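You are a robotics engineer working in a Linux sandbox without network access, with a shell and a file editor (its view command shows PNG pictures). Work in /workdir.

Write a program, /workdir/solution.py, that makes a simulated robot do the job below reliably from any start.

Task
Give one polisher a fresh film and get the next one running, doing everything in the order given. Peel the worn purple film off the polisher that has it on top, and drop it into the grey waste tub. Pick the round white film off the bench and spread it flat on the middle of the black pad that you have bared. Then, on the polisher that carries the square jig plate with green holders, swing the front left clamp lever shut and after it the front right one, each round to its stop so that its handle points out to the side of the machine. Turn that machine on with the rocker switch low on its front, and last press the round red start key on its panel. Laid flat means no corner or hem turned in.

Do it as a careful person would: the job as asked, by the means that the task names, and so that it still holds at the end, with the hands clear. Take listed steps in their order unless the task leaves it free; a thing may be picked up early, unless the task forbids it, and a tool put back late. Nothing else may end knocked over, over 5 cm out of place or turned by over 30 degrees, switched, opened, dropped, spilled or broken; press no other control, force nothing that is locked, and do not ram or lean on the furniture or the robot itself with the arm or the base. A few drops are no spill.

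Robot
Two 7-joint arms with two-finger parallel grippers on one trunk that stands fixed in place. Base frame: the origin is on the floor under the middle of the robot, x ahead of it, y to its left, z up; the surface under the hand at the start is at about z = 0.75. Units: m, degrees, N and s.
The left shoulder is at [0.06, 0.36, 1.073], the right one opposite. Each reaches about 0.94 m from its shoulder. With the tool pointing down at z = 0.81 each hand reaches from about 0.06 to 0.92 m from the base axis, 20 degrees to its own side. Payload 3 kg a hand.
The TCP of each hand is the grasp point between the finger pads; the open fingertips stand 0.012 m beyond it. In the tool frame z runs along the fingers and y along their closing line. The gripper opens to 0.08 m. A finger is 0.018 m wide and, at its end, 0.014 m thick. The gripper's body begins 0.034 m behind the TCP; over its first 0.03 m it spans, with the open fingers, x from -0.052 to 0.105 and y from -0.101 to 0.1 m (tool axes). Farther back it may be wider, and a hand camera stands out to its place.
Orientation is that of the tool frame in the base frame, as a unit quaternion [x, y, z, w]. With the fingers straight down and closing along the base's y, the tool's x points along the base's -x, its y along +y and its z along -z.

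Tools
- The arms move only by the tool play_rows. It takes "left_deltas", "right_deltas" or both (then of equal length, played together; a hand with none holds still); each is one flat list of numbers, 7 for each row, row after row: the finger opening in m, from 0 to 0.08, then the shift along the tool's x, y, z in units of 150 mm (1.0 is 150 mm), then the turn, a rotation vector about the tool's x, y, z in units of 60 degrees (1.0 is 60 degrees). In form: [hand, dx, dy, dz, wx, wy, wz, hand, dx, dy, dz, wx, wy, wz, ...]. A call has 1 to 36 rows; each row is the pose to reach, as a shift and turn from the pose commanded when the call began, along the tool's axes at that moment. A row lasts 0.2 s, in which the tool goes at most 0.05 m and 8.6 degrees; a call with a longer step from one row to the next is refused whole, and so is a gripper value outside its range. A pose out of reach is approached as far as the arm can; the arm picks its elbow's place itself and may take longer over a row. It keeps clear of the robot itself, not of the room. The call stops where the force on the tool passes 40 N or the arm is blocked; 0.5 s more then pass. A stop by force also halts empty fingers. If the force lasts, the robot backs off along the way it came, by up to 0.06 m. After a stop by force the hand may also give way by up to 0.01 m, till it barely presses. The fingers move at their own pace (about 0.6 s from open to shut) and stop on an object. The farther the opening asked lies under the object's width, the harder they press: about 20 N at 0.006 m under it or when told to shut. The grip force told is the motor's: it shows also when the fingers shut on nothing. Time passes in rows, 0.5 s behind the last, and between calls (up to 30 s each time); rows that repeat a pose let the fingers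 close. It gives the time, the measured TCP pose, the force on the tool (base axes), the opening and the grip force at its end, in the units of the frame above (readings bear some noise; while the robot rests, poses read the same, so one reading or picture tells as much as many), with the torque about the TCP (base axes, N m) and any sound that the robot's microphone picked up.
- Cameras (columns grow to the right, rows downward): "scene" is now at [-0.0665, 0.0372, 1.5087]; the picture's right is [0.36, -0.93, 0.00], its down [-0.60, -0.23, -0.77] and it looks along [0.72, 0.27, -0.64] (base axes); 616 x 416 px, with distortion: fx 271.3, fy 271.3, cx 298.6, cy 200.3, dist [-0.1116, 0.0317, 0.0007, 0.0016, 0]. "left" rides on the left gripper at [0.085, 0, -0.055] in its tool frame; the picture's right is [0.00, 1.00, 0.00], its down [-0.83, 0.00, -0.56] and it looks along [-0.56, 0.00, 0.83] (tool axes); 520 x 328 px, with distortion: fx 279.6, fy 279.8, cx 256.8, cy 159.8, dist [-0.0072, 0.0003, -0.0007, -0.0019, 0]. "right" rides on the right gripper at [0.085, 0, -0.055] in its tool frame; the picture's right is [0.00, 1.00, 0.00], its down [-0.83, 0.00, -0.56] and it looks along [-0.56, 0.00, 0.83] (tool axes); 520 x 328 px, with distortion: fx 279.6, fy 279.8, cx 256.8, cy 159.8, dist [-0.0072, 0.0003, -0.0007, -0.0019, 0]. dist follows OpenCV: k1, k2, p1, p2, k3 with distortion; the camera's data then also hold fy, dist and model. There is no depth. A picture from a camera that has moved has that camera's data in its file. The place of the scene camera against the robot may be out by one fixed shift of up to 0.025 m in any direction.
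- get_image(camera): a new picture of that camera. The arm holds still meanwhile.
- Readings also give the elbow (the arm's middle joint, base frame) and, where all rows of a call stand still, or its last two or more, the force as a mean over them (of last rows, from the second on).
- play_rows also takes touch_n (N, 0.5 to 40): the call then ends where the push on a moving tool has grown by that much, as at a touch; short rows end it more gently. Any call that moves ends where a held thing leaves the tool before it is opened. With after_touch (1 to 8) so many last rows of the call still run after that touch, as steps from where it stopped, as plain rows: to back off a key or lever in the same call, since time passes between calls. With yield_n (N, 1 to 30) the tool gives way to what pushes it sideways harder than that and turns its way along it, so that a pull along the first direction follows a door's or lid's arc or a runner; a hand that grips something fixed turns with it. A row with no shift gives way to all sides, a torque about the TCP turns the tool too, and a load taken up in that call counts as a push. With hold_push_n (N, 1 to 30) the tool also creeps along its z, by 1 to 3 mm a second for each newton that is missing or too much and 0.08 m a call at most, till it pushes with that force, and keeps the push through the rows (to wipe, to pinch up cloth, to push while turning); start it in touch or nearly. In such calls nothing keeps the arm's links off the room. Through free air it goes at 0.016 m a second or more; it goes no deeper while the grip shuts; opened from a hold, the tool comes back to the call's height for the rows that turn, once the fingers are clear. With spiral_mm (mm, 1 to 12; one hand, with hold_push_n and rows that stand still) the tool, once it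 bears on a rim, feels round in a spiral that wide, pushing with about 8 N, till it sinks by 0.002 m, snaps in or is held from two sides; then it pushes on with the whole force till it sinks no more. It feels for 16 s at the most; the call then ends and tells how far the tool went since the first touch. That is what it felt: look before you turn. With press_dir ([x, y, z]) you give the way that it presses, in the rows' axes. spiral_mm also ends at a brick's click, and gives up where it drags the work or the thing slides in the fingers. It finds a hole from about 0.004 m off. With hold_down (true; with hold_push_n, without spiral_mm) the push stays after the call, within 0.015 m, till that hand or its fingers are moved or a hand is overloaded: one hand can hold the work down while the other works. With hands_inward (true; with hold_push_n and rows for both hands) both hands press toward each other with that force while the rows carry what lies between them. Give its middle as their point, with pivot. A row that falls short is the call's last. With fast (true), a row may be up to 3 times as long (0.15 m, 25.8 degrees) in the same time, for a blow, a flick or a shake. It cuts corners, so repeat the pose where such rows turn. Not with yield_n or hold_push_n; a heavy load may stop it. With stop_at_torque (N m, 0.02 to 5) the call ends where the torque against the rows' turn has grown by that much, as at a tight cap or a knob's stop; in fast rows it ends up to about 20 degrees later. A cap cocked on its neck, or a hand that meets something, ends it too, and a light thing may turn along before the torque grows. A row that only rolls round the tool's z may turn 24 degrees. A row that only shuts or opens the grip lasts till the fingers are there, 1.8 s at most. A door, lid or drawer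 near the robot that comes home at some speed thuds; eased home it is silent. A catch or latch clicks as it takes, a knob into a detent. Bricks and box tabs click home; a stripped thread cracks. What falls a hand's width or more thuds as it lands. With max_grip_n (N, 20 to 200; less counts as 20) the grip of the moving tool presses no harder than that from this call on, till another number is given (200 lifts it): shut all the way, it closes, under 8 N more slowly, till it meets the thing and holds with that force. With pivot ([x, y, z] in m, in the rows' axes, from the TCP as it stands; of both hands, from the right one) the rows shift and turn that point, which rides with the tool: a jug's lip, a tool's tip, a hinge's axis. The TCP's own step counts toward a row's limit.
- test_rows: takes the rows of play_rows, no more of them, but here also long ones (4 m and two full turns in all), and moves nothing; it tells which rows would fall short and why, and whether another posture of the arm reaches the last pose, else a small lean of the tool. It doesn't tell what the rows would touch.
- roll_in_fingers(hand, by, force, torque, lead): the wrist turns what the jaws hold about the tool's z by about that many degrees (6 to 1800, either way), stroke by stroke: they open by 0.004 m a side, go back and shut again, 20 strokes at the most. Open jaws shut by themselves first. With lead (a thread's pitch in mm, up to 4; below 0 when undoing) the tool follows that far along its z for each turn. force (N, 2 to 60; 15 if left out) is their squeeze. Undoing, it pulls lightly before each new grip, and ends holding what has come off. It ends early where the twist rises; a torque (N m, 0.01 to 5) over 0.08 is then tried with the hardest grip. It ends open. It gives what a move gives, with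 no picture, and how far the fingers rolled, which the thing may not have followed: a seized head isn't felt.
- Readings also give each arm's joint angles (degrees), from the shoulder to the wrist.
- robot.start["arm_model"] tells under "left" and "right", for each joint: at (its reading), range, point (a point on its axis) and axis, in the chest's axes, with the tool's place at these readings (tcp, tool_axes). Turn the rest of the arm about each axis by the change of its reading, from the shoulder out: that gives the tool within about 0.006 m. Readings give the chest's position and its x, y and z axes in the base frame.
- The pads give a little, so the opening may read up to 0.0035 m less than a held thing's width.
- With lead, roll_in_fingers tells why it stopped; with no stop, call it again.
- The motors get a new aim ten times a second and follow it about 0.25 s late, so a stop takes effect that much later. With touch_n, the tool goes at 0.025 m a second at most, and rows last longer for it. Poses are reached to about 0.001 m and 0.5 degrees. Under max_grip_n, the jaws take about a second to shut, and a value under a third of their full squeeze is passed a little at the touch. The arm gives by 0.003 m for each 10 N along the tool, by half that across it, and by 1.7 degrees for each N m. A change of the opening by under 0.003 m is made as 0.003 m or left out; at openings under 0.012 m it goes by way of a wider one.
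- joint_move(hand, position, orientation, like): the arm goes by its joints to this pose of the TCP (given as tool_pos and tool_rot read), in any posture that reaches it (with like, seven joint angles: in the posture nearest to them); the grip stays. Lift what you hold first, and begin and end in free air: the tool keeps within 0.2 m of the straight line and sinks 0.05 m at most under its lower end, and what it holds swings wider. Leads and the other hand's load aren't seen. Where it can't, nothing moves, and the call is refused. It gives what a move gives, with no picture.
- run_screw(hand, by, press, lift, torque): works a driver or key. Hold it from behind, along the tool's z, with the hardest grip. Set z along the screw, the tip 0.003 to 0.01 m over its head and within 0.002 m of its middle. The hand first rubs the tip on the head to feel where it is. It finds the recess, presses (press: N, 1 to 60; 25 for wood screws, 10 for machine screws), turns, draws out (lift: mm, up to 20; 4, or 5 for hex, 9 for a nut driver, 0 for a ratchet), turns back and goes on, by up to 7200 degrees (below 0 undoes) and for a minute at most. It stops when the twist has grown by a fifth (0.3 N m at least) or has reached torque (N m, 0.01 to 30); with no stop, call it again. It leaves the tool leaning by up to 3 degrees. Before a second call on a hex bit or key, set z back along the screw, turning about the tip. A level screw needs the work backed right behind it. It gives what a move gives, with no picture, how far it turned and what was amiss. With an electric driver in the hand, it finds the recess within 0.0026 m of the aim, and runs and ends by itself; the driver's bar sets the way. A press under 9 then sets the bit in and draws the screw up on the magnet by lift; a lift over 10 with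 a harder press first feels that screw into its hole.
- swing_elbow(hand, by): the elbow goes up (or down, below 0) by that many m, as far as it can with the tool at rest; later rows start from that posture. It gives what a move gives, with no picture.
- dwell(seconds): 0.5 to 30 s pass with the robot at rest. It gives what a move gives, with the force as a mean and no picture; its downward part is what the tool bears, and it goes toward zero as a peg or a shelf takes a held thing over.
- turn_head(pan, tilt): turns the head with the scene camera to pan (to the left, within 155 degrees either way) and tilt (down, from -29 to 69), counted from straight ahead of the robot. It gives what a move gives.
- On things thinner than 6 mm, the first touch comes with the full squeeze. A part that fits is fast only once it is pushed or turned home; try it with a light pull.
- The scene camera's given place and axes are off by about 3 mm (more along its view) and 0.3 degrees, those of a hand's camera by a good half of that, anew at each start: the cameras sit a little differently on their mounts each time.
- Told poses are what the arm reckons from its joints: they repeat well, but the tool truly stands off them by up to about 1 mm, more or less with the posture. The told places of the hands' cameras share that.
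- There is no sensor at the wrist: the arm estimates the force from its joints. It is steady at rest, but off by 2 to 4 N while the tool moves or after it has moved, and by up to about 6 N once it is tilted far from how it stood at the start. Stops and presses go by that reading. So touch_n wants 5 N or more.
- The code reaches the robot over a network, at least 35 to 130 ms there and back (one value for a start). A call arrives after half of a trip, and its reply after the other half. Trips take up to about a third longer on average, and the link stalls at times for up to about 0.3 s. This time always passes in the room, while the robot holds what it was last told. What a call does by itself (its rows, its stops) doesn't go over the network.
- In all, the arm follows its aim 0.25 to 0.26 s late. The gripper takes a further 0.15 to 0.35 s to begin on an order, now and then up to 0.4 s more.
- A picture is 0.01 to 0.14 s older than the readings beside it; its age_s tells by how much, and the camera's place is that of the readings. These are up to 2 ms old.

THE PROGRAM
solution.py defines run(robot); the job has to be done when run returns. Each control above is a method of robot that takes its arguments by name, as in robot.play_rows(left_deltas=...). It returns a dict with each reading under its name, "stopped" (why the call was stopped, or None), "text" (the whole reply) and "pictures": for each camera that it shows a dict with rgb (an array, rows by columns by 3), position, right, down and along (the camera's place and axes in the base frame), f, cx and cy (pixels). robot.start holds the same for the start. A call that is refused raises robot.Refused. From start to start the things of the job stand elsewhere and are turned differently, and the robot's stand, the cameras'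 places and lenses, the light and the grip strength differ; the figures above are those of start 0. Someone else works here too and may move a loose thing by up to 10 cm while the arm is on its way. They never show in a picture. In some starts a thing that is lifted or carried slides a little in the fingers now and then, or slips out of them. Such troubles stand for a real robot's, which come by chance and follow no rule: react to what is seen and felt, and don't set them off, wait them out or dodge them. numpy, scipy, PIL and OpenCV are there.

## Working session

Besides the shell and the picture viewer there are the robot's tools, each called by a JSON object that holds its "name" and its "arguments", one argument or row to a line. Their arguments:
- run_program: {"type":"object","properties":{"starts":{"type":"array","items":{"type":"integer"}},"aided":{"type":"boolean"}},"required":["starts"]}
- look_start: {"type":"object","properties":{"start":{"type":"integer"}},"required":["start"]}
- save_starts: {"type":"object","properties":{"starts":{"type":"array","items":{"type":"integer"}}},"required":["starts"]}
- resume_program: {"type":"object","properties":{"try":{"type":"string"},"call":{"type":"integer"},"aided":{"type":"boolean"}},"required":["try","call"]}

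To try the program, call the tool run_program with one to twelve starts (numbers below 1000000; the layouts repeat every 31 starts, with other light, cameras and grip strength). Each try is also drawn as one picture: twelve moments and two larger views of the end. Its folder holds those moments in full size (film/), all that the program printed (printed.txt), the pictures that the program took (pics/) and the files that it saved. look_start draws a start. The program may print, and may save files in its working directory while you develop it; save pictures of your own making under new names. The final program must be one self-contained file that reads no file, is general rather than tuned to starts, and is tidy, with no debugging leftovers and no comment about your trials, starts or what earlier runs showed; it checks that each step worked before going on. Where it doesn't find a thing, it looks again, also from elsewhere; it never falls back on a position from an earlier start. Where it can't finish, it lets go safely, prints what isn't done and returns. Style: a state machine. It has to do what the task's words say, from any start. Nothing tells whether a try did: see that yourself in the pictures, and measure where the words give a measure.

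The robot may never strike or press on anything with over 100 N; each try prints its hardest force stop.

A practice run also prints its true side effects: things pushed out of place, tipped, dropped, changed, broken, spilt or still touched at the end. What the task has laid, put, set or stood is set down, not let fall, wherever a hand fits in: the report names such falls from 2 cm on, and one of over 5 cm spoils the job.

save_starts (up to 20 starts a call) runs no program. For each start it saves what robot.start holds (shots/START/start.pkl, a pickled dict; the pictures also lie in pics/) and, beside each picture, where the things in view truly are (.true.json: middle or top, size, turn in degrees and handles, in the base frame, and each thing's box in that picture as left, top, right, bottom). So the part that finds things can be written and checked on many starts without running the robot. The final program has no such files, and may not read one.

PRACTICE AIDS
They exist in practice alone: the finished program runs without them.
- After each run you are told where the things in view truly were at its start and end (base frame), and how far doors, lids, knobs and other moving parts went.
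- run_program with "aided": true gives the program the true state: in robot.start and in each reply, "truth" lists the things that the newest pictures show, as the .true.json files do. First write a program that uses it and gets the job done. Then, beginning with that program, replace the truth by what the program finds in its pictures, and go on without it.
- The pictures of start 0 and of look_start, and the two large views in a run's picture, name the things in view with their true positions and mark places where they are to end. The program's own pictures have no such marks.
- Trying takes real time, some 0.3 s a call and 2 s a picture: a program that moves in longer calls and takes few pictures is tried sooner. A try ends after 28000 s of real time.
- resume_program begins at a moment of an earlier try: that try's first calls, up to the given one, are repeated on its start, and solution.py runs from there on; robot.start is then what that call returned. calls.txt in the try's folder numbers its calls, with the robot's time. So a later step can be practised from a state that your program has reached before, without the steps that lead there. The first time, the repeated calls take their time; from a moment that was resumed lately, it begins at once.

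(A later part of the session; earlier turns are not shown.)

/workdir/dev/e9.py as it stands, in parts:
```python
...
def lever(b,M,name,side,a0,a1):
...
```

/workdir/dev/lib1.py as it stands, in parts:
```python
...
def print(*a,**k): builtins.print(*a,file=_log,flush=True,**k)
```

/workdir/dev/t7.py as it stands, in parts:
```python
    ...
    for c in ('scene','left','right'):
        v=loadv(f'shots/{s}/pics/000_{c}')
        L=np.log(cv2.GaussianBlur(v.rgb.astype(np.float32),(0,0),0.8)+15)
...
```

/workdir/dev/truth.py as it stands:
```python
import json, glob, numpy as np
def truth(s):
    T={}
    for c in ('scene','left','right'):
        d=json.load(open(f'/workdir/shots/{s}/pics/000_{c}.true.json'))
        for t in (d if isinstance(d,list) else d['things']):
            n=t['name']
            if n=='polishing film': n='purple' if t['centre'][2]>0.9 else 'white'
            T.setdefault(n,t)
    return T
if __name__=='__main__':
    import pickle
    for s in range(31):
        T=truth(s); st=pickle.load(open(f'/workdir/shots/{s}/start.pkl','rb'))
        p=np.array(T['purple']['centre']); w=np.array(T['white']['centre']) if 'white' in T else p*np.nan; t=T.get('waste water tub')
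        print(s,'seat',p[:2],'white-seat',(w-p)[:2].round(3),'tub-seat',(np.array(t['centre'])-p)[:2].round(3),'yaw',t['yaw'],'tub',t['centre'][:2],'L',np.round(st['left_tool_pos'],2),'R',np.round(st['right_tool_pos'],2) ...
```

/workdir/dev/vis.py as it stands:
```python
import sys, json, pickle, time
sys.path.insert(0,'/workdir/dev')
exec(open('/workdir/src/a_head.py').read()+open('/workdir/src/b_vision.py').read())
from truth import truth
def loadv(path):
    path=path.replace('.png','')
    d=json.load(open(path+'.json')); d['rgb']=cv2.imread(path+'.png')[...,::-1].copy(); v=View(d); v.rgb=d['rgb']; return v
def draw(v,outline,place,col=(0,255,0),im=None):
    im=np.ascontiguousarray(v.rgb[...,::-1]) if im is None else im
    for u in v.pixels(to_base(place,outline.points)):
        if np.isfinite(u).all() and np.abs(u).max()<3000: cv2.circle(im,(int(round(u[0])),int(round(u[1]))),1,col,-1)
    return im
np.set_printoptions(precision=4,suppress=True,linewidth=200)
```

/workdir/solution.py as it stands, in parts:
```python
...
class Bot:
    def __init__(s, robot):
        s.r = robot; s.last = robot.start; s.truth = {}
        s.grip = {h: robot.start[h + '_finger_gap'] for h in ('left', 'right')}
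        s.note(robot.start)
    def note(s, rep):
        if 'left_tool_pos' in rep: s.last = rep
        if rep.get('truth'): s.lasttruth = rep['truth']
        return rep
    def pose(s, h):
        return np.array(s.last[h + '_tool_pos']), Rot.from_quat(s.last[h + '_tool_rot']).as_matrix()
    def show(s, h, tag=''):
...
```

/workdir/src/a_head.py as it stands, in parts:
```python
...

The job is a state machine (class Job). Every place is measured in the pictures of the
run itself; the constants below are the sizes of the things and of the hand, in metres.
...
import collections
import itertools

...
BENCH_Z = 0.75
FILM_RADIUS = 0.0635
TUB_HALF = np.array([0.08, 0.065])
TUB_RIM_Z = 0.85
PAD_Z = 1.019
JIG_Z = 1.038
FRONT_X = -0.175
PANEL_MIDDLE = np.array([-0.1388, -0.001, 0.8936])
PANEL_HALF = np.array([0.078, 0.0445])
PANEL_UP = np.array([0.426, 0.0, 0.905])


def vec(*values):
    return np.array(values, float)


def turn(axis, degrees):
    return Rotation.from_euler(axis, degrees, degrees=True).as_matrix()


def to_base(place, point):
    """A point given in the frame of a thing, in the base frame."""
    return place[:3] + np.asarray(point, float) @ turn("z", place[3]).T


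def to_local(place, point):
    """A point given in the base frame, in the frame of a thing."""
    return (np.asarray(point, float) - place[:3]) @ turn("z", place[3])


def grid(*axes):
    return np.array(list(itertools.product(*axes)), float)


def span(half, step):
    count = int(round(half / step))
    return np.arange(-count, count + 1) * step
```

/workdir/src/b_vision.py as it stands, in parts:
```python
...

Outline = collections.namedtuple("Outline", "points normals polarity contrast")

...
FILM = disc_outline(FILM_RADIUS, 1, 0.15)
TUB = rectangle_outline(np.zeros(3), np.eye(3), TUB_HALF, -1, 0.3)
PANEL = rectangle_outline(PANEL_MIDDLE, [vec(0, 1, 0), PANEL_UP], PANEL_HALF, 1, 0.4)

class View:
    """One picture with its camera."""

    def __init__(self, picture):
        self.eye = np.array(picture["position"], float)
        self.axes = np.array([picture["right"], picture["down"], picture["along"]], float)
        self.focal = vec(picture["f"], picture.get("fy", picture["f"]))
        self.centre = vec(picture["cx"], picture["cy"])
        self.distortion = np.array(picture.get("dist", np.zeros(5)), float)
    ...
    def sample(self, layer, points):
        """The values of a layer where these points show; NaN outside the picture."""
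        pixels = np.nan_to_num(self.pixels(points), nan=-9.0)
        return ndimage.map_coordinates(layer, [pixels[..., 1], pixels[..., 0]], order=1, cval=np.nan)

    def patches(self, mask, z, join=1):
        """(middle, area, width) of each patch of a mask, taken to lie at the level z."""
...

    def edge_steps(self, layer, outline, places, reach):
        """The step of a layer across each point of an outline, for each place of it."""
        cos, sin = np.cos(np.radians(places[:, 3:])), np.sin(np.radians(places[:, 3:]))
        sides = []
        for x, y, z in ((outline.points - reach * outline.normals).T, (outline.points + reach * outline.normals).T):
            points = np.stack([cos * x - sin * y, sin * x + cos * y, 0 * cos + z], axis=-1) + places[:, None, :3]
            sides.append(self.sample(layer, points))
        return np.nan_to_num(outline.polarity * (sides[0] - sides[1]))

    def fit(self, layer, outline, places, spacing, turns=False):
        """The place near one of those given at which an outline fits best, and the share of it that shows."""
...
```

```bash
cd /workdir; cat > dev/t8.py <<'E'
from vis import *
import glob
for s in range(0,31):
    T=truth(s); seat=vec(*T['purple']['centre']); M2=np.r_[seat[:2]+vec(-0.001,-0.4915),0,-0.9]; M1=np.r_[seat[:2]+vec(-0.007,-0.003),0,0]
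    out='%2d '%s
    for c,M in (('left',M1),('right',M2),('scene',M2)):
        v=loadv(f'shots/{s}/pics/000_{c}'); t=time.time()
        p,sc=v.fit(v.brightness,PANEL,M+[0.003,0.002,0,1]+grid(span(0.05,0.005),span(0.05,0.005),[0],span(15,5)),0.005,True)
        out+=' | %s %5.1f %5.1f %5.1f s%.2f'%(c[0],(p-M)[0]*1e3,(p-M)[1]*1e3,p[3],sc)
    t1=time.time()-t
    v=loadv(f'shots/{s}/pics/000_left')
    p,sc=v.fit(v.paleness,FILM,np.r_[seat,0]+[0.003,0.002,0,1]+grid(span(0.05,0.008),span(0.05,0.008),[0],[0]),0.008)
    out+=' | purple %5.1f %5.1f s%.2f'%(*((p[:2]-seat[:2])*1e3),sc)
    v=loadv(f'shots/{s}/pics/000_scene'); tb=T['waste water tub']; t=time.time()
    p,sc=v.fit(v.brightness,TUB,M1+grid(-0.3+span(0.08,0.01),-0.2+span(0.45,0.01),[TUB_RIM_Z],span(90,10)),0.01,True)
    out+=' | tub %5.1f %5.1f %5.1f s%.2f  %.2fs %.2fs'%(*((p[:2]-tb['centre'][:2])*1e3),(p[3]-tb['yaw']+90)%180-90,sc,time.time()-t,t1)
    print(out)
E
python3 dev/t8.py
```

```text
 0  | l  -1.5   5.0   1.4 s0.94 | r  -0.6   2.3   0.2 s0.96 | s  11.0  -3.5  -1.6 s0.94 | purple  -1.2   0.7 s1.00 | tub -43.5 -15.7   0.7 s0.54  0.86s 0.09s
 1  | l  -3.2   0.4   1.1 s0.92 | r   0.5   1.7  -0.1 s0.92 | s   8.9  -5.8  -0.2 s0.88 | purple  -4.5  -4.5 s0.99 | tub -13.0  -8.7   0.0 s0.61  0.60s 0.09s
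 2  | l  59.3  -7.7  18.8 s0.22 | r  -1.4   0.4  -1.1 s0.91 | s  -2.9   5.4  -1.5 s0.94 | purple   0.5   0.0 s1.00 | tub  -0.9   8.5  -0.2 s0.61  0.66s 0.08s
 3  | l  -0.8   1.7   0.2 s0.94 | r  -4.5   2.9   0.3 s0.97 | s   9.9 -15.0  -4.0 s0.92 | purple  -2.0   2.5 s0.99 | tub  -9.8  -2.6   1.1 s0.60  0.56s 0.08s
 4  | l  -0.6   1.7   0.0 s0.97 | r  -1.5   1.7   0.2 s0.94 | s   6.4 -10.2  -1.4 s0.94 | purple  -2.5   0.0 s1.00 | tub -12.8  -7.7   1.0 s0.64  0.66s 0.09s
 5  | l  -2.0  -4.6  -1.3 s0.47 | r  32.8  13.3  -1.3 s0.29 | s  21.9  10.3  -1.4 s0.90 | purple  -2.8  -2.5 s1.00 | tub -30.7  14.5  -2.1 s0.61  0.79s 0.09s
 6  | l  -1.7   4.8   1.6 s0.94 | r   1.9   0.9   0.3 s0.96 | s   3.3  -3.9  -1.9 s0.97 | purple  -0.5   0.0 s1.00 | tub  82.4 385.6   3.0 s0.45  0.61s 0.09s
 7  | l  -1.5   6.1   0.9 s0.83 | r   0.2   6.7   0.5 s0.66 | s  21.4 -10.5  -3.6 s0.95 | purple  -2.0   1.7 s0.99 | tub -49.5   5.3   8.2 s0.54  0.72s 0.09s
 8  | l  44.3  -8.6  21.2 s0.25 | r   0.3  -3.3  -1.2 s0.91 | s   3.8  -7.2  -2.4 s0.90 | purple   2.8  -3.0 s1.00 | tub -17.3  -7.1  89.6 s0.54  0.58s 0.09s
 9  | l  -0.8   1.1   0.8 s0.96 | r  -0.4   0.4  -1.2 s0.95 | s   2.7   3.1  -1.6 s0.90 | purple   3.5  -1.5 s1.00 | tub -64.0  11.6   6.6 s0.53  0.60s 0.09s
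10  | l  -0.1  -3.3   0.3 s0.97 | r  -6.2   0.9   0.1 s0.96 | s  -3.2   1.2  -1.3 s0.89 | purple  -4.0  -6.5 s0.66 | tub -26.9   1.2  -2.0 s0.58  0.72s 0.09s
11  | l  -3.9   1.7   0.5 s0.95 | r  -1.8   6.7   0.3 s0.95 | s  11.0  -3.9  -4.3 s0.87 | purple  -3.8   2.5 s1.00 | tub  63.4 -23.2  73.7 s0.41  0.60s 0.09s
12  | l  -1.5   2.2   1.7 s0.94 | r  -0.3   1.7   0.1 s0.94 | s   1.3  -3.3  -1.9 s0.91 | purple  -2.5  -2.5 s1.00 | tub  61.1 294.2 -86.3 s0.42  0.73s 0.09s
13  | l  -1.2  -2.7   0.2 s0.84 | r   1.0   2.9  -0.2 s0.96 | s  -0.3  -2.4  -1.8 s0.89 | purple  -3.2  -4.3 s1.00 | tub -85.1   0.1  88.5 s0.40  0.59s 0.10s
14  | l  -0.9   6.7   1.2 s0.96 | r   0.2   1.7  -0.5 s0.95 | s   4.4  -1.9  -0.5 s0.95 | purple  -0.2   2.5 s1.00 | tub -54.4  -5.3   4.0 s0.51  0.65s 0.09s
15  | l  -1.8   6.7   1.2 s0.95 | r  -1.8   1.7   0.1 s0.96 | s  19.6   8.4  -1.6 s0.91 | purple  -1.2   2.5 s1.00 | tub  -2.7  13.7   3.0 s0.59  0.65s 0.09s
16  | l   0.0   2.3   1.0 s0.86 | r  -0.8   1.7  -1.0 s0.96 | s  20.5   7.3  -0.3 s0.87 | purple   0.5  -0.5 s1.00 | tub  21.0  10.7  -0.3 s0.46  0.69s 0.09s
17  | l  -0.6   7.6   2.4 s0.96 | r   0.2   0.4  -0.5 s0.96 | s  16.4  12.3  -0.1 s0.94 | purple   3.5   1.7 s1.00 | tub  20.2  12.2   3.7 s0.47  0.66s 0.08s
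18  | l  -0.1   0.1   0.9 s0.96 | r  -0.3  -0.2  -0.1 s0.97 | s   9.7   2.3   0.9 s0.96 | purple  -2.0  -3.3 s1.00 | tub -62.5  -3.8  -2.7 s0.60  0.67s 0.09s
19  | l  -1.1   1.4   0.3 s0.94 | r  -3.1   1.7  -0.3 s0.97 | s  20.7   6.4  -0.7 s0.92 | purple  -3.0  -1.2 s1.00 | tub  -0.2  -1.1   2.4 s0.61  0.59s 0.09s
20  | l  -0.9   1.7   0.8 s0.95 | r  -2.8   1.7  -0.0 s0.90 | s   6.6 -10.7  -2.1 s0.90 | purple  -3.0  -2.5 s1.00 | tub -32.8  -4.9  88.0 s0.42  0.75s 0.09s
21  | l   1.4   1.7   1.1 s0.95 | r  -0.3   1.7  -0.0 s0.91 | s  11.8   6.1  -1.5 s0.91 | purple   3.5  -1.3 s1.00 | tub  -5.6   7.6   0.6 s0.61  0.60s 0.09s
22  | l  55.0 -20.5   0.2 s0.32 | r  35.2  23.1   0.3 s0.38 | s  16.3  -1.4   1.3 s0.88 | purple   0.5   0.5 s1.00 | tub -24.5 -34.6 -74.9 s0.47  0.74s 0.09s
23  | l  -0.3   1.7   0.5 s0.93 | r  -3.2  -3.3  -0.9 s0.96 | s  14.7  -4.4  -0.7 s0.92 | purple  -2.2  -1.0 s1.00 | tub -56.0 -33.3 -88.5 s0.46  0.59s 0.08s
24  | l   1.4  -0.8   0.2 s0.32 | r  41.4 -11.1  -1.5 s0.39 | s   3.9  -6.4  -1.2 s0.95 | purple   0.2  -2.8 s1.00 | tub -11.3  -1.6   0.8 s0.51  0.61s 0.09s
25  | l  -1.7   1.7   0.9 s0.92 | r  -2.3   0.4  -1.0 s0.90 | s   1.8  -1.3  -1.5 s0.92 | purple  -2.5  -2.5 s1.00 | tub -17.7   7.6   0.9 s0.54  0.71s 0.09s
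26  | l   0.3   1.7   0.7 s0.97 | r  -0.4   6.7   0.2 s0.97 | s   0.8 -10.2  -3.2 s0.95 | purple  -2.5  -2.5 s0.66 | tub  -4.8  -3.0   1.3 s0.52  0.62s 0.09s
27  | l  -0.4   1.7   0.2 s0.92 | r  -0.6   1.7  -0.7 s0.95 | s   3.8   9.0  -1.3 s0.94 | purple  -1.2  -0.7 s1.00 | tub   7.1  13.0  -0.2 s0.60  0.72s 0.09s
28  | l   0.7   0.8   1.0 s0.95 | r   0.2   1.7  -0.5 s0.96 | s  -2.6  -0.8  -2.2 s0.96 | purple   3.5  -2.8 s1.00 | tub -68.3 -19.8 -88.1 s0.46  0.58s 0.09s
29  | l  -3.6   1.5   1.0 s0.91 | r   1.6   1.1  -0.5 s0.89 | s  13.9  -0.7  -3.1 s0.92 | purple  -5.0  -2.0 s1.00 | tub  17.3   7.0   0.6 s0.46  0.71s 0.09s
30  | l  -0.8   1.7   1.2 s0.92 | r   1.1   0.8  -0.1 s0.97 | s  16.4   4.8  -2.9 s0.94 | purple  -2.5  -2.7 s0.98 | tub  -1.1  21.4   0.8 s0.43  0.63s 0.09s
```

```bash
cd /workdir; python3 - <<'E'
s=open('src/b_vision.py').read()
a=s.index('Outline = collections'); b=s.index('class View:')
s=s[:a]+'''Outline = collections.namedtuple("Outline", "points normals tangents polarity contrast turns")


def disc_outline(radius, polarity, contrast):
    angles = np.linspace(0, 2 * np.pi, 48, endpoint=False)
    normals = np.stack([np.cos(angles), np.sin(angles), 0 * angles], axis=1)
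    return Outline(radius * normals, normals, np.cross(UP, normals), polarity, contrast, False)


def rectangle_outline(middle, axes, half, polarity, contrast):
    points, normals, tangents = [], [], []
    for (across, along), side, share in itertools.product([(0, 1), (1, 0)], (-1, 1), np.linspace(-0.8, 0.8, 10)):
        points.append(middle + side * half[across] * axes[across] + share * half[along] * axes[along])
        normals.append(side * axes[across])
        tangents.append(axes[along])
    return Outline(np.array(points), np.array(normals), np.array(tangents), polarity, contrast, True)


FILM = disc_outline(FILM_RADIUS, 1, 0.15)
TUB = rectangle_outline(np.zeros(3), np.eye(3), TUB_HALF, -1, 0.3)
PANEL = rectangle_outline(PANEL_MIDDLE, [vec(0, 1, 0), PANEL_UP], PANEL_HALF, 1, 0.4)


'''+s[b:]
a=s.index('    def edge_steps')
s=s[:a]+'''    def match(self, layer, outline, places, reach):
        """For each place, the share of an outline along which the layer steps the right way."""
        cos, sin = np.cos(np.radians(places[:, 3:])), np.sin(np.radians(places[:, 3:]))
        sides = []
        for side in (-reach, reach):
            x, y, z = (outline.points + side * outline.normals).T
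            points = np.stack([cos * x - sin * y, sin * x + cos * y, 0 * cos + z], axis=-1) + places[:, None, :3]
            sides.append(self.sample(layer, points))
        steps = np.nan_to_num(outline.polarity * (sides[0] - sides[1]))
        return np.tanh(steps / outline.contrast).mean(axis=1)

    def refine(self, layer, outline, place, reach):
        """One least-squares step that moves an outline onto the edges found within reach of it."""
        offsets = span(reach + 0.001, 0.0005)
        across = outline.points[:, None] + offsets[:, None] * outline.normals[:, None]
        profiles = self.sample(layer, to_base(place, across))
        slopes = np.nan_to_num(outline.polarity * (profiles[:, :-4] - profiles[:, 4:]))
        gaps = offsets[2:-2][np.argmax(slopes, axis=1)]
        trust = np.clip(slopes.max(axis=1) / outline.contrast, 0, 1)
        rotation = turn("z", place[3])
        points, normals = outline.points @ rotation.T, outline.normals @ rotation.T
        sideways = np.cross(outline.tangents @ rotation.T, place[:3] + points - self.eye)
        sideways /= (sideways * normals).sum(axis=1, keepdims=True)
        turning = (sideways * np.cross(UP, points)).sum(axis=1) * outline.turns
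        design = np.column_stack([sideways[:, :2], turning * 10, np.ones(len(gaps))])
        change, damping = np.zeros(4), np.diag([0.05, 0.05, 0.05, 1.0])
        for _ in range(6):
            weights = trust / (1 + ((gaps - design @ change) / (reach / 3)) ** 2)
            change = np.linalg.solve(design.T * weights @ design + damping, design.T * weights @ gaps)
        return place + vec(change[0], change[1], 0, np.degrees(change[2] * 10))

    def fit(self, layer, outline, places, spacing):
        """The place, near one of those given, where an outline fits best, and how well it does."""
        coarse = self.match(layer, outline, places, spacing)
        results = []
        for _ in range(4):
            place = places[np.argmax(coarse)]
            coarse[np.linalg.norm(places[:, :2] - place[:2], axis=1) < 1.5 * spacing] = -1
            for reach in (1.5 * spacing, spacing, 0.004, 0.003):
                place = self.refine(layer, outline, place, reach)
            results.append((place, self.match(layer, outline, place[None], 0.004)[0]))
        return max(results, key=lambda result: result[1])


'''
open('src/b_vision.py','w').write(s)
s=open('src/a_head.py').read()
s=s.replace("PANEL_UP = np.array([0.426, 0.0, 0.905])\n","PANEL_UP = np.array([0.426, 0.0, 0.905])\n\nUP = np.array([0.0, 0.0, 1.0])\n")
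open('src/a_head.py','w').write(s)
E
sed -i 's/,True)/)/' dev/t8.py; python3 dev/t8.py
```

```text
 0  | l  -1.2   3.2   0.4 s0.98 | r   0.0   0.7  -0.6 s0.98 | s  11.7  -2.5  -1.2 s0.98 | purple  -1.1   0.4 s1.00 | tub -43.8 -16.4   0.6 s0.58  0.76s 0.07s
 1  | l  -2.4  -1.4  -0.0 s0.96 | r   0.4   1.3  -0.8 s0.97 | s  10.8 -11.0  -1.3 s0.96 | purple  -5.0  -4.6 s1.00 | tub -13.7  -8.6   0.5 s0.63  0.56s 0.07s
 2  | l  51.0  -7.6  18.9 s0.15 | r  -1.8   3.2  -0.6 s0.97 | s  -0.8   5.0  -1.7 s0.98 | purple   1.1   0.1 s1.00 | tub  -3.6   8.3  -1.4 s0.54  0.58s 0.06s
 3  | l   0.3   4.3   0.5 s0.98 | r  -4.5   1.2  -0.6 s0.99 | s  11.5 -11.6  -2.5 s0.97 | purple  -1.5  -0.3 s1.00 | tub -10.9  -2.9   1.7 s0.64  0.67s 0.06s
 4  | l  -0.5   3.1   0.3 s0.99 | r  -0.4  -0.3  -1.0 s0.98 | s   8.0  -8.0  -1.1 s0.98 | purple  -2.1  -0.0 s1.00 | tub -59.3  -9.1  -0.9 s0.67  0.58s 0.07s
 5  | l  -2.4   0.7   0.3 s0.51 | r  32.7  13.6  -1.2 s0.32 | s  24.4  12.1  -1.5 s0.97 | purple  -2.4  -2.5 s1.00 | tub -31.1  13.8  -1.6 s0.65  0.73s 0.06s
 6  | l  -1.5   1.9  -0.1 s0.98 | r   2.0  -0.7  -0.7 s0.99 | s   4.3  -3.4  -1.6 s0.99 | purple   0.6   0.2 s1.00 | tub  81.7 385.3   2.2 s0.50  0.52s 0.07s
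 7  | l  -0.8   6.1   0.3 s0.88 | r  -0.2   5.3  -0.2 s0.65 | s  21.9  -5.6  -1.9 s0.99 | purple  -1.5   2.0 s1.00 | tub -49.4   6.2   8.8 s0.56  0.53s 0.06s
 8  | l  45.6 -11.9  19.7 s0.25 | r   0.7  -0.7  -0.4 s0.95 | s   6.2  -2.8  -1.1 s0.96 | purple   3.1  -3.0 s1.00 | tub -17.5  -6.6  89.6 s0.58  0.78s 0.07s
 9  | l   0.0   1.2   0.3 s0.98 | r  -0.3   2.9  -0.8 s0.98 | s   4.2   7.2  -0.9 s0.97 | purple   0.8  -1.9 s1.00 | tub -63.6   9.5   5.9 s0.61  0.55s 0.07s
10  | l   0.2  -2.4   0.4 s0.99 | r  -4.7   0.4  -0.3 s0.98 | s  -2.5   3.0  -1.0 s0.96 | purple  -3.3  -6.2 s0.65 | tub -26.5   0.4   1.6 s0.62  0.58s 0.06s
11  | l  -3.1   3.7   0.7 s0.98 | r  -1.0   6.3  -0.0 s0.98 | s  12.2   5.8  -1.2 s0.97 | purple  -3.5   0.5 s1.00 | tub  63.6 -24.2  74.1 s0.47  0.70s 0.07s
12  | l  -1.5  -0.1   0.0 s0.98 | r  -0.4   2.8  -0.2 s0.98 | s   4.3  -0.2  -1.4 s0.97 | purple  -1.6  -2.7 s1.00 | tub  63.7 292.0 -87.1 s0.46  0.56s 0.06s
13  | l  -1.9  -1.6   0.1 s0.92 | r   0.8   3.4  -0.4 s0.98 | s   2.3   2.5  -0.7 s0.98 | purple  -2.6  -4.4 s1.00 | tub -88.1  -4.9  88.3 s0.44  0.81s 0.07s
14  | l  -0.4   4.5   0.1 s0.98 | r   0.0   1.3  -0.9 s0.97 | s   5.8  -2.4  -0.6 s0.98 | purple  -0.9   1.5 s1.00 | tub -54.1  -4.5   3.1 s0.56  0.70s 0.07s
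15  | l  -1.3   5.7   0.5 s0.98 | r  -0.7   2.3   0.2 s0.98 | s  21.7  11.6  -1.1 s0.98 | purple  -0.5   2.5 s1.00 | tub -44.5  12.9   4.1 s0.61  0.65s 0.07s
16  | l   0.1   1.8   0.0 s0.93 | r  -0.7   2.2  -0.5 s0.99 | s  23.6   2.7  -1.3 s0.97 | purple   1.1  -0.4 s1.00 | tub -50.1 -12.9  87.0 s0.50  0.58s 0.06s
17  | l   0.4   2.9  -0.0 s0.99 | r   0.3   1.0  -0.7 s0.98 | s  17.3   8.6  -1.2 s0.98 | purple   0.6   1.2 s1.00 | tub  15.6  11.3   1.0 s0.46  0.62s 0.06s
18  | l   0.1  -1.3   0.0 s0.98 | r  -0.6  -0.4  -0.2 s0.99 | s  10.6  -0.1  -0.6 s0.99 | purple  -1.8  -3.5 s1.00 | tub -63.2  -4.4  -2.5 s0.63  0.69s 0.06s
19  | l  -2.0   2.0   0.1 s0.98 | r  -3.0   0.7  -0.9 s0.99 | s  22.6   7.7  -0.6 s0.98 | purple  -2.4  -1.0 s1.00 | tub  -1.2  -1.6   0.2 s0.63  0.57s 0.06s
20  | l  -0.5   1.2   0.3 s0.97 | r  -2.7   1.6  -0.5 s0.95 | s  10.1  -7.2  -1.4 s0.97 | purple  -3.3  -3.0 s1.00 | tub -32.3  -4.6  90.0 s0.46  0.62s 0.07s
21  | l   1.5   0.3   0.2 s0.98 | r  -0.5   0.5  -0.8 s0.96 | s  13.5   8.4  -1.4 s0.98 | purple   1.3  -2.1 s1.00 | tub  -6.6   7.3   0.6 s0.63  0.42s 0.07s
22  | l  -0.2   2.8   0.0 s0.34 | r  37.6  20.4  -0.3 s0.39 | s  17.5  -6.8  -0.3 s0.97 | purple   0.6   0.4 s1.00 | tub  11.4  -5.5   1.1 s0.45  0.38s 0.04s
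23  | l   0.2   2.2   0.2 s0.96 | r  -2.9  -2.8  -0.9 s0.98 | s  16.9  -4.4  -0.9 s0.97 | purple  -1.6  -0.9 s1.00 | tub -55.8 -32.5 -88.4 s0.51  0.38s 0.04s
24  | l   1.5  -1.0   0.1 s0.33 | r  38.3   5.6  -0.4 s0.40 | s   5.4  -5.1  -1.3 s0.99 | purple   0.2  -3.0 s1.00 | tub  66.0  -6.3  -3.2 s0.49  0.50s 0.04s
25  | l  -1.7  -0.2  -0.2 s0.96 | r  -2.6   2.4  -1.0 s0.96 | s   3.4   2.2  -1.0 s0.99 | purple  -3.0  -3.0 s1.00 | tub -53.7  -1.3   1.1 s0.52  0.40s 0.04s
26  | l   0.9   1.5   0.2 s0.98 | r  -0.9   4.4  -0.9 s0.99 | s   1.5  -3.9  -0.8 s0.99 | purple  -1.9  -2.8 s0.65 | tub -62.6 -16.1 -87.4 s0.53  0.40s 0.04s
27  | l  -0.1   2.3   0.3 s0.95 | r  -0.5   2.2  -0.5 s0.98 | s   6.5  11.0  -0.8 s0.98 | purple  -1.6  -0.8 s1.00 | tub -12.9   7.2   0.4 s0.62  0.38s 0.04s
28  | l   1.7  -0.7  -0.2 s0.98 | r   0.9   1.5  -0.9 s0.98 | s  -1.2   1.4  -1.7 s0.99 | purple  -0.1  -3.0 s1.00 | tub  54.1 -16.1  82.7 s0.46  0.49s 0.04s
29  | l  -3.8   1.0   0.5 s0.95 | r   1.8  -0.1  -0.8 s0.94 | s  15.6   3.5  -0.7 s0.97 | purple  -5.3  -2.1 s1.00 | tub  27.4 -10.7  89.4 s0.45  0.55s 0.06s
30  | l  -0.5   0.9   0.4 s0.96 | r   1.3  -0.6  -0.8 s0.99 | s  18.1  11.4  -0.5 s0.98 | purple  -1.0  -2.2 s1.00 | tub   0.8  14.8   0.5 s0.42  0.60s 0.06s
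```

```bash
cd /workdir; cat > src/c_arm.py <<'E'
# ---------------------------------------------------------------- moving

DOWN = np.diag([-1.0, 1.0, -1.0])
OPEN = 0.08
TIP_LENGTH = 0.0132
LEFT_SHOULDER = vec(0.06, 0.36, 0)
HAND_BODY = np.vstack([
    grid([-0.033, 0.033], span(0.102, 0.017), [-0.034, -0.07, -0.11]),
    grid([-0.052], [-0.03, 0.03], [-0.05, -0.11]),
    grid([0.06, 0.105], [-0.03, 0.03], [-0.045, -0.1]),
])

Box = collections.namedtuple("Box", "place low high")


class Trouble(Exception):
    """A step went wrong; the text says how."""


def clearance(boxes, position, rotation):
    """The least distance between the body of a hand at this pose and any of the boxes."""
    points = position + HAND_BODY @ rotation.T
    least = np.inf
    for box in boxes:
        local = to_local(box.place, points)
        beyond = np.maximum(box.low - local, local - box.high)
        distances = np.linalg.norm(np.maximum(beyond, 0), axis=1) + np.minimum(beyond.max(axis=1), 0)
        least = min(least, distances.min())
    return least


def shoulder_distance(point):
    return np.linalg.norm((point - LEFT_SHOULDER)[:2])


def reaching_down(point, yaw, upright_beyond):
    """The left tool pointing down, with the wrist leaning outward where the shoulder is near."""
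    distance = shoulder_distance(point)
    lean = np.radians(np.clip((upright_beyond - distance) * 220, 0, 25))
    axis = np.cross(UP, point - LEFT_SHOULDER) / distance
    return Rotation.from_rotvec(lean * axis).as_matrix() @ turn("z", yaw) @ DOWN


class Arm:
    """One arm with its gripper and its camera."""

    def __init__(self, robot, side):
        self.robot, self.side, self.grip = robot, side, OPEN
        self.note(robot.start)

    def note(self, reply):
        self.position = np.array(reply[self.side + "_tool_pos"], float)
        self.rotation = Rotation.from_quat(reply[self.side + "_tool_rot"]).as_matrix()
        self.gap = reply[self.side + "_finger_gap"]
        return reply

    def look(self):
        return View(self.robot.get_image(camera=self.side)["pictures"][self.side])

    def play(self, poses, **options):
        deltas = []
        for position, rotation in poses:
            shift = self.rotation.T @ (position - self.position) / 0.15
            twist = Rotation.from_matrix(self.rotation.T @ rotation).as_rotvec(degrees=True) / 60
            deltas += [float(value) for value in (self.grip, *shift, *twist)]
        return self.note(self.robot.play_rows(**{self.side + "_deltas": deltas}, **options))

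    def follow(self, poses, step=0.04, **options):
        """Go through these poses in straight lines, until something stops the arm."""
        rows = [(self.position, self.rotation)]
        for position, rotation in poses:
            start, facing = rows[-1]
            twist = Rotation.from_matrix(facing.T @ rotation).as_rotvec()
            count = int(max(np.linalg.norm(position - start) / step, np.degrees(np.linalg.norm(twist)) / 7)) + 1
            for share in np.arange(1, count + 1) / count:
                rows.append((start + share * (position - start), facing @ Rotation.from_rotvec(share * twist).as_matrix()))
        rows.append(rows[-1])
        for first in range(1, len(rows), 36):
            reply = self.play(rows[first:first + 36], **options)
            if reply["stopped"]:
                break
        return reply

    def move(self, position, rotation=None, step=0.04, slack=0.004, **options):
        """Go straight to a pose through free air, and make sure of having got there."""
        rotation = self.rotation if rotation is None else rotation
        for _ in range(3):
            stopped = self.follow([(position, rotation)], step, **options)["stopped"]
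            if stopped and "left the tool" not in stopped:
                raise Trouble(f"the {self.side} hand met something on its way")
            tilt = np.degrees(Rotation.from_matrix(self.rotation.T @ rotation).magnitude())
            if np.linalg.norm(self.position - position) < slack and tilt < 600 * slack:
                return
        raise Trouble(f"the {self.side} hand cannot reach {np.round(position, 3)}")

    def shift(self, offset, grip=None, rows=1):
        """Shift the commanded pose, so that a push that is on the tool stays on it."""
        self.grip = self.grip if grip is None else grip
        shares = np.arange(1, rows + 1) / rows
        reply = self.play([(self.position + share * np.asarray(offset), self.rotation) for share in shares])
        if reply["stopped"] and "left the tool" not in reply["stopped"]:
            raise Trouble(f"the {self.side} hand pressed too hard")

    def set_grip(self, opening):
        self.shift(np.zeros(3), opening)

    def bear_on(self, point, depth):
        """Set the fingertips on the level surface at point, and aim them this far under it."""
        rotation, contact = self.rotation, point + TIP_LENGTH * UP
        self.move(contact + 0.004 * UP, step=0.01)
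        aim = self.position[2]
        for _ in range(8):
            self.shift(-0.002 * UP, rows=2)
            aim -= 0.002
            if self.position[2] - aim > 0.001:
                self.shift((self.position[2] - aim - depth) * UP)
                return
        raise Trouble("the fingertips found nothing to bear on")


E
cat > src/d_job.py <<'E'
# ---------------------------------------------------------------- the job

LANE_X = -0.228
HIGH_Z = 1.135
LOW_Z = 0.93
RIGHT_REST = vec(0.45, -0.4, 1.25)
PAD_MIDDLE = vec(0.007, 0.003, PAD_Z)

Lever = collections.namedtuple("Lever", "pivot open shut")
LEFT_LEVER = Lever(vec(-0.094, 0.094, 1.056), 225.0, 110.0)
RIGHT_LEVER = Lever(vec(-0.094, -0.094, 1.056), 163.5, 278.5)
ROCKER = vec(FRONT_X, -0.089, 0.786)
START_KEY = vec(-0.151, -0.056, 0.87)
PANEL_IN = vec(0.905, 0, -0.426)
DISPLAYS = np.array([vec(-0.151, -0.001, 0.87) + vec(0, across, 0) + up * PANEL_UP
                     for across, up in grid(span(0.054, 0.001), np.arange(0.029, 0.049, 0.001))])
FILM_FACE = np.array([point for point in grid(span(0.05, 0.01), span(0.05, 0.01), [0]) if np.linalg.norm(point) < 0.051])
AHEAD_OF_FINGERS = grid(np.linspace(0.02, 0.04, 5), span(0.008, 0.002), [0.005])


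class State(enum.Enum):
    SURVEY = "find the two polishers"
    FIND_WORN = "find the purple film"
    PEEL = "peel the purple film off"
    DUMP = "drop the purple film into the tub"
    FIND_FRESH = "find the white film"
    PICK = "pick the white film up"
    LAY = "lay the white film on the pad"
    CENTRE = "spread the white film on the middle of the pad"
    LEFT_LEVER = "shut the front left lever"
    RIGHT_LEVER = "shut the front right lever"
    SWITCH_ON = "turn the jig polisher on"
    START = "press its start key"
    DONE = "nothing"


class Job:
    """Each state has a method of its name that does the step, checks it and returns the next state."""

    MOST_VISITS = 6
    AFTER_TROUBLE = {State.PEEL: State.FIND_WORN, State.DUMP: State.FIND_WORN, State.PICK: State.FIND_FRESH,
                     State.LAY: State.FIND_FRESH, State.CENTRE: State.FIND_FRESH}

    def __init__(self, robot):
        self.robot = robot
        self.left, self.right = Arm(robot, "left"), Arm(robot, "right")
        self.visits = collections.Counter()
        self.first = self.second = self.tub = self.seat = self.film = None

    def run(self, state=State.SURVEY):
        while state is not State.DONE:
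            self.visits[state] += 1
            if self.visits[state] > self.MOST_VISITS:
                self.give_up(state)
                return
            try:
                state = getattr(self, state.name.lower())()
            except (Trouble, self.robot.Refused) as trouble:
                print(f"Could not {state.value}: {trouble}.")
                state = self.AFTER_TROUBLE.get(state, state)
        print("The job is done.")

    def give_up(self, state):
        steps = list(State)
        print("Not done: " + "; ".join(step.value for step in steps[steps.index(state):-1]) + ".")

    # -- ways and views

    def go(self, arm, machine, target, rotation, step=0.04):
        """Take a hand to a pose above the polisher or before it, by the free lane in front of it."""
        here, there = to_local(machine, arm.position), to_local(machine, target)
        over_here, over_there = here[0] > -0.2 and here[2] > 1.0, there[0] > -0.2 and there[2] > 1.0
        stops = []
        if here[2] < (HIGH_Z if over_here else LOW_Z) - 0.02:
            stops.append(vec(here[0], here[1], HIGH_Z) if over_here else vec(LANE_X, here[1], LOW_Z))
        if over_here != over_there:
            stops.append(vec(LANE_X, (here if over_here else there)[1], HIGH_Z))
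        for stop in stops:
            point = to_base(machine, stop)
            arm.move(point, reaching_down(point, machine[3], 0.33), step, slack=0.015)
        arm.move(target, rotation, step)

    def view_pad(self):
        above = to_base(self.first, PAD_MIDDLE + vec(-0.03, 0, 0.125))
        self.go(self.left, self.first, above, turn("z", self.first[3]) @ DOWN)
        return self.left.look()

    def view_bench(self, across, height=1.12):
        above = to_base(self.first, vec(LANE_X, across, height))
        self.go(self.left, self.first, above, turn("z", self.first[3]) @ turn("y", 20) @ DOWN)
        return self.left.look()

    def measure_polisher(self, arm, place, height, lean):
        """The place of a polisher, from the outline of its panel."""
        for back, across in ((0, 0), (0.03, -0.05), (0.03, 0.05)):
            above = to_base(place, vec(LANE_X - 0.01 - back, across, height))
            self.go(arm, place, above, turn("z", place[3]) @ turn("y", lean) @ DOWN)
            view = arm.look()
            near = place + grid(span(0.06, 0.005), span(0.06, 0.005), [0], span(25, 5))
            found, match = view.fit(view.brightness, PANEL, near, 0.005)
            if match > 0.75:
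                return found
        raise Trouble("the panel of the polisher is not in sight")

    def see_tub(self, view):
        near = grid(-0.3 + span(0.08, 0.01), -0.25 + span(0.45, 0.01), [TUB_RIM_Z], np.arange(0, 180, 10))
        near = np.column_stack([to_base(self.first, near[:, :3]), near[:, 3]])
        place, match = view.fit(view.brightness, TUB, near, 0.01)
        return place if match > 0.5 else None

    def find_tub(self):
        last = -0.28 if self.tub is None else to_local(self.first, self.tub[:3])[1]
        for across in (last, last + 0.12, last - 0.12, 0.0):
            view = self.view_bench(across)
            place = self.see_tub(view)
            if place is not None:
                self.tub = place
                return view
        raise Trouble("the tub is not in sight")

    def obstacles(self):
        """The tub, all that stands behind the polishers' front line, and the polishers' tops."""
        return [Box(self.tub, np.append(-TUB_HALF, -0.1), np.append(TUB_HALF, 0)),
                Box(self.first, vec(FRONT_X, -2, 0), vec(1, 2, 0.92)),
                Box(self.first, vec(FRONT_X + 0.02, -2, 0), vec(1, 2, 1.075))]

    # -- states

    def survey(self):
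        worn = jig = None
        for pan in (None, 10, 35, -15):
            if pan is None:
                picture = self.robot.start["pictures"]["scene"]
            else:
                self.robot.turn_head(pan=pan, tilt=38)
                picture = self.robot.get_image(camera="scene")["pictures"]["scene"]
            view = View(picture)
            films = [middle for middle, area, width in view.patches(view.purple, PAD_Z) if 0.006 < area < 0.03]
            jigs = [middle for middle, area, width in view.patches(view.green, JIG_Z, 9) if area > 0.003 and width < 0.16]
            worn, jig = films[0] if films else worn, jigs[0] if jigs else jig
            if worn is not None and jig is not None:
                break
        else:
            raise Trouble("the purple film or the green holders are not in sight")
        self.right.move(RIGHT_REST, DOWN)
        self.second = vec(jig[0], jig[1], 0, 0)
        self.first = self.measure_polisher(self.left, vec(worn[0], worn[1], 0, 0) - vec(0.02, 0.01, 0, 0), 1.13, 10)
        return State.FIND_WORN

    def find_worn(self):
        view = self.view_pad()
        middle = to_base(self.first, PAD_MIDDLE)
        if self.seat is None:
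            place, match = view.fit(view.paleness, FILM, np.append(middle, 0) + grid(span(0.016, 0.008), span(0.016, 0.008), [0], [0]), 0.008)
            self.seat = place[:3] if match > 0.8 and np.linalg.norm(place[:3] - middle) < 0.012 else middle
        for film, area, _ in view.patches(view.purple, PAD_Z):
            if area > 0.003 and np.linalg.norm(film - self.seat) < 0.05:
                self.film = film
                return State.PEEL
        raise Trouble("the purple film is not in sight")

    def peel(self):
        self.left.grip = OPEN
        self.left.move(self.film + 0.05 * UP)
        self.left.bear_on(self.film, 0.004)
        self.left.set_grip(0.04)
        self.left.set_grip(0.0)
        self.left.shift(0.01 * UP, rows=2)
        self.left.move(self.film + 0.12 * UP, step=0.015)
        return State.DUMP if self.holds_worn(self.left.look()) else State.FIND_WORN

    def holds_worn(self, view):
        ahead = self.left.position + AHEAD_OF_FINGERS @ self.left.rotation.T
        return self.left.gap > 0.0007 and np.nanmean(view.sample(view.purple, ahead)) > 0.3

    def drop_pose(self):
        """Low over the middle of the tub, with the fold of the film along its length."""
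        length = (self.tub[3] - self.first[3] + 90) % 180 - 90
        options = [(height, yaw) for height in (0.86, 0.88, 0.9, 0.94) for yaw in sorted(span(90, 5), key=abs)
                   if abs((yaw - length + 90) % 180 - 90) <= 35]
        for height, yaw in options:
            position = vec(self.tub[0], self.tub[1], height)
            rotation = reaching_down(position, self.first[3] + yaw, 0.37)
            if clearance(self.obstacles(), position, rotation) > 0.012:
                return position, rotation
        raise Trouble("there is no room for the hand over the tub")

    def dump(self):
        self.find_tub()
        view = self.find_tub()
        if not self.holds_worn(view):
            return State.FIND_WORN
        position, rotation = self.drop_pose()
        self.left.move(position + 0.12 * UP, rotation, slack=0.015)
        self.left.move(position, rotation, step=0.025)
        self.left.set_grip(OPEN)
        self.left.move(position + 0.12 * UP, rotation, slack=0.015)
        view = self.find_tub()
        return State.FIND_FRESH if self.worn_in_tub(view) else State.FIND_WORN

    def worn_in_tub(self, view):
        points = grid(span(0.16, 0.004), span(0.16, 0.004), [0])
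        purple = np.nan_to_num(view.sample(view.purple, to_base(self.tub, points))) > 0.5
        inside = (np.abs(points[:, :2]) < TUB_HALF + 0.003).all(axis=1)
        return purple[inside].sum() > 100 and purple[~inside].sum() < 20

    def see_fresh(self, view, middle, half):
        near = np.append(middle, 0) + grid(span(half[0], 0.008), span(half[1], 0.008), [0], [0])
        place, match = view.fit(view.paleness, FILM, near, 0.008)
        return place[:3] if match > 0.55 else None

    def find_fresh(self):
        self.left.grip = OPEN
        for across in (-0.08, 0.08, -0.25):
            view = self.view_bench(across, 1.08)
            film = self.see_fresh(view, to_base(self.first, vec(-0.29, across, BENCH_Z)), (0.11, 0.3))
            if film is not None:
                self.film = film
                tub = self.see_tub(view)
                self.tub = self.tub if tub is None else tub
                return State.PICK
        raise Trouble("the white film is not in sight")

    def fits(self, point):
        rotation = turn("z", self.first[3]) @ DOWN
        return clearance(self.obstacles(), point + TIP_LENGTH * UP, rotation)

    def come_down(self, point):
        """Bring the left hand upright to just above a point of the bench."""
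        rotation = turn("z", self.first[3]) @ DOWN
        above = vec(point[0], point[1], LOW_Z - 0.03)
        self.left.move(above, reaching_down(above, self.first[3], 0.33), slack=0.015)
        self.left.move(point + 0.05 * UP, rotation, step=0.02)

    def make_room(self):
        """Slide the film along the bench to the nearest place where the hand fits over it."""
        slides = sorted(grid(span(0.1, 0.01), span(0.12, 0.01), [0]), key=np.linalg.norm)
        slide = next((slide for slide in slides if self.fits(self.film + slide) > 0.018), None)
        if slide is None:
            raise Trouble("there is no room for the hand near the film")
        spots = self.film + FILM_FACE[np.linalg.norm(FILM_FACE, axis=1) < 0.045]
        spot = max(spots, key=lambda spot: min(self.fits(spot), self.fits(spot + slide), 0.02) - 0.1 * np.linalg.norm(spot - self.film))
        self.left.grip = 0.01
        self.come_down(spot)
        self.slide(spot, slide)

    def slide(self, spot, offset):
        self.left.bear_on(spot, 0.002)
        self.left.shift(offset, rows=int(np.linalg.norm(offset) / 0.004) + 2)
        self.left.shift(0.03 * UP, rows=4)

    def pick(self):
        if self.fits(self.film) < 0.01:
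            self.make_room()
            return State.FIND_FRESH
        self.come_down(self.film)
        film = self.see_fresh(self.left.look(), self.film, (0.024, 0.024))
        if film is None or self.fits(film) < 0.005:
            return State.FIND_FRESH
        self.left.bear_on(film, 0.0022)
        self.left.set_grip(0.068)
        self.left.shift(0.0007 * UP, 0.056)
        self.left.set_grip(0.043)
        self.left.shift(0.0065 * UP, 0.032)
        self.left.move(film + 0.08 * UP, step=0.01)
        self.left.look()
        return State.LAY

    def lay(self):
        self.go(self.left, self.first, vec(self.seat[0], self.seat[1], HIGH_Z), turn("z", self.first[3]) @ DOWN, 0.025)
        self.left.look()
        self.left.move(self.seat + 0.047 * UP, step=0.012)
        self.left.set_grip(0.05)
        self.left.set_grip(OPEN)
        return State.CENTRE

    def centre(self):
        film = self.see_fresh(self.view_pad(), self.seat, (0.056, 0.056))
        if film is None:
            return State.FIND_FRESH
        if np.linalg.norm(film - self.seat) > 0.003:
            spot = (film + self.seat) / 2
            self.left.grip = 0.06
            self.left.move(spot + 0.05 * UP)
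            self.slide(spot, self.seat - film)
            return State.CENTRE
        self.left.grip = OPEN
        self.go(self.left, self.first, to_base(self.first, vec(LANE_X, 0.05, 1.2)), DOWN)
        return State.LEFT_LEVER

    def lever_pose(self, lever, angle, gap=0.0, lift=0.0):
        """The shut fingers beside the handle of a lever at this angle, this gap short of touching it."""
        yaw = np.clip(angle - 180, -25, 60)
        along = turn("z", angle) @ vec(1, 0, 0)
        onward = np.sign(lever.shut - lever.open) * np.cross(UP, along)
        thickness = 0.009 + np.abs(onward @ turn("z", yaw)) @ vec(0.009, 0.015, 0)
        point = lever.pivot + 0.042 * along - (thickness + gap) * onward + lift * UP
        return to_base(self.second, point), turn("z", self.second[3] + yaw) @ DOWN

    def shut(self, lever):
        """Push a lever round until the fingers feel its stop, and check that this is where it should be."""
        way = np.sign(lever.shut - lever.open)
        self.right.grip = 0.0
        self.right.move(*self.lever_pose(lever, lever.open, 0.009, 0.07))
        self.right.move(*self.lever_pose(lever, lever.open, 0.009), step=0.015, touch_n=12)
        reply = self.right.follow([self.lever_pose(lever, angle) for angle in np.linspace(lever.open, lever.shut - 15 * way, 13)])
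        if not reply["stopped"]:
            reply = self.right.follow([self.lever_pose(lever, lever.shut + past * way) for past in span(15, 5)], touch_n=10)
        pasts = span(40, 1)
        past = pasts[np.argmin([np.linalg.norm(self.lever_pose(lever, lever.shut + past * way)[0] - self.right.position) for past in pasts])]
        self.right.move(*self.lever_pose(lever, lever.shut + past * way, 0.007), step=0.01)
        self.right.move(self.right.position + 0.07 * UP, step=0.02)
        self.past = past, reply["stopped"], "click" in reply["text"]
        if not reply["stopped"] or abs(past) > 9:
            raise Trouble("the lever did not come to its stop")

    def left_lever(self):
        self.second = self.measure_polisher(self.right, self.second, 1.08, 0)
        self.right.move(to_base(self.second, vec(LANE_X, 0.05, HIGH_Z)))
        self.shut(LEFT_LEVER)
        return State.RIGHT_LEVER

    def right_lever(self):
        self.shut(RIGHT_LEVER)
        return State.SWITCH_ON

    def finger_pose(self, point, yaw=20):
        """The pose that has the leading corner of the left finger at this point of the jig polisher."""
        rotation = turn("z", self.second[3] + yaw) @ turn("y", -35) @ DOWN
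        return to_base(self.second, point) - rotation @ vec(-0.009, 0.042, 0.012), rotation

    def press(self, point, way, force):
        """Press with one finger until it feels this force; says whether something clicked."""
        self.right.move(*self.finger_pose(point - 0.02 * way), step=0.02)
        reply = self.right.follow([self.finger_pose(point + 0.012 * way)], 0.004, touch_n=force)
        self.right.move(*self.finger_pose(point - 0.03 * way), step=0.02)
        return "click" in reply["text"]

    def switch_on(self):
        self.right.grip = OPEN
        self.right.move(to_base(self.second, vec(LANE_X, -0.2, HIGH_Z)), turn("z", self.second[3] - 10) @ DOWN)
        self.right.move(*self.finger_pose(vec(-0.22, -0.16, 0.93), -10))
        self.right.move(*self.finger_pose(vec(-0.22, -0.1, 0.88)))
        self.press(ROCKER, vec(1, 0, 0), 8)
        self.right.move(*self.finger_pose(START_KEY + vec(-0.07, 0, 0.05)))
        view = self.right.look()
        self.lit = np.nanmean(view.sample(view.red, to_base(self.second, DISPLAYS)))
        if not self.lit > 0.03:
            raise Trouble("the displays stay dark")
        return State.START

    def start(self):
        if not self.press(START_KEY, PANEL_IN, 6):
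            raise Trouble("the key did not click")
        self.right.move(*self.finger_pose(vec(-0.22, -0.14, 1.0)))
        return State.DONE


E
cat > src/e_run.py <<'E'
def run(robot):
    Job(robot).run()
E
sed -i 's/^import itertools/import enum\nimport itertools/' src/a_head.py
cat > dev/log.py <<'E'

# ---- development wrapper
import builtins
_log = open('log.txt', 'w')
def L(*a): builtins.print(*a, file=_log, flush=True)
def print(*a): builtins.print(*a); L('PRINT', *a)
np.set_printoptions(precision=4, suppress=True, linewidth=220)
TR = {}
class Spy:
    def __init__(s, robot): s.r = robot; s.n = 0; s.Refused = robot.Refused; s.start = robot.start; s.take(robot.start); s.verbose = True
    def take(s, rep):
        s.last = rep
        if rep.get('truth'): TR['now'] = rep['truth']
        for t in rep.get('truth') or []: TR.setdefault('first', {}).setdefault((t['name'], round(t.get('centre', t.get('top'))[2], 1), round(t.get('centre', t.get('top'))[1] / 0.5 - 0.4)), t)
    def __getattr__(s, name):
        def call(**kw):
            rep = getattr(s.r, name)(**kw); s.n += 1; s.take(rep)
            if name == 'play_rows' and s.verbose:
                h = 'left' if 'left_deltas' in kw else 'right'
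                heard = rep['text'][rep['text'].find('heard'):][:30].split('\n')[0] if 'heard' in rep['text'] else ''
                L('  %3d %s n%-2d' % (s.n, h[0], len(kw[h + '_deltas']) // 7), rep[h + '_tool_pos'], 'F', rep[h + '_ft_force'], 'g', rep[h + '_finger_gap'], 'q', [int(x) for x in rep[h + '_joint angles']],
                  'SHORT' if any('out of reach' in k for k in rep) else '', ('STOP ' + rep['stopped'][:70]) if rep['stopped'] else '', heard, films(rep, h))
            elif name == 'get_image': L('  %3d image' % s.n, kw['camera'])
            return rep
        return call
def films(rep, h):
    c = [t for t in rep.get('truth') or [] if t['name'] == 'polishing film']
    if not c or h != 'left': return ''
    t = min(c, key=lambda t: np.linalg.norm(np.array(t['centre']) - rep['left_tool_pos']))
    return 'film %s top %.3f c %s o %.2f' % (t['centre'], t['top_z'], [round(x[2], 3) for x in t['own_corners']], t['lies_open'])
_fit = View.fit
def fit(self, layer, outline, places, spacing):
    p, m = _fit(self, layer, outline, places, spacing)
    kind = 'FILM' if outline is FILM else 'TUB' if outline is TUB else 'PANEL'
    name = {'FILM': 'polishing film', 'TUB': 'waste water tub', 'PANEL': 'start key'}[kind]
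    c = [t for t in TR.get('now', []) if t['name'] == name]; err = ''
    if c:
        q = to_base(p, vec(-0.151, -0.0545, 0.87)) if kind == 'PANEL' else p[:3]
        t = min(c, key=lambda t: np.linalg.norm(np.array(t['centre']) - q))
        err = 'err %s' % ((q - t['centre'])[:2] * 1e3).round(1) + (' yaw %.1f' % ((p[3] - t['yaw'] + 90) % 180 - 90) if kind == 'TUB' else '')
    L('  FIT', kind, p, 'match %.2f' % m, err)
    return p, m
View.fit = fit
def _wrap(name):
    f = getattr(Job, name)
    def g(self):
        L('STATE', name, 't=%.0f' % self.robot.last['clock']); r = f(self)
        for k in ('past', 'lit'):
            if hasattr(self, k): L('  INFO', k, getattr(self, k)); delattr(self, k)
        return r
    setattr(Job, name, g)
for _s in State:
    if hasattr(Job, _s.name.lower()): _wrap(_s.name.lower())
def run(robot):
    Job(Spy(robot)).run()
E
cat > dev/build.sh <<'E'
#!/bin/bash
# build.sh [extra files]: the program, with development files behind it if given
cd /workdir; cat src/a_head.py src/b_vision.py src/c_arm.py src/d_job.py src/e_run.py "$@" > solution.py; python3 -m py_compile solution.py && python3 -c "exec(open('/workdir/solution.py').read().replace(\"open('log.txt', 'w')\",\"open('/dev/null','w')\"))" && echo built
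E
chmod +x dev/build.sh; dev/build.sh dev/log.py
```

```text
built
```

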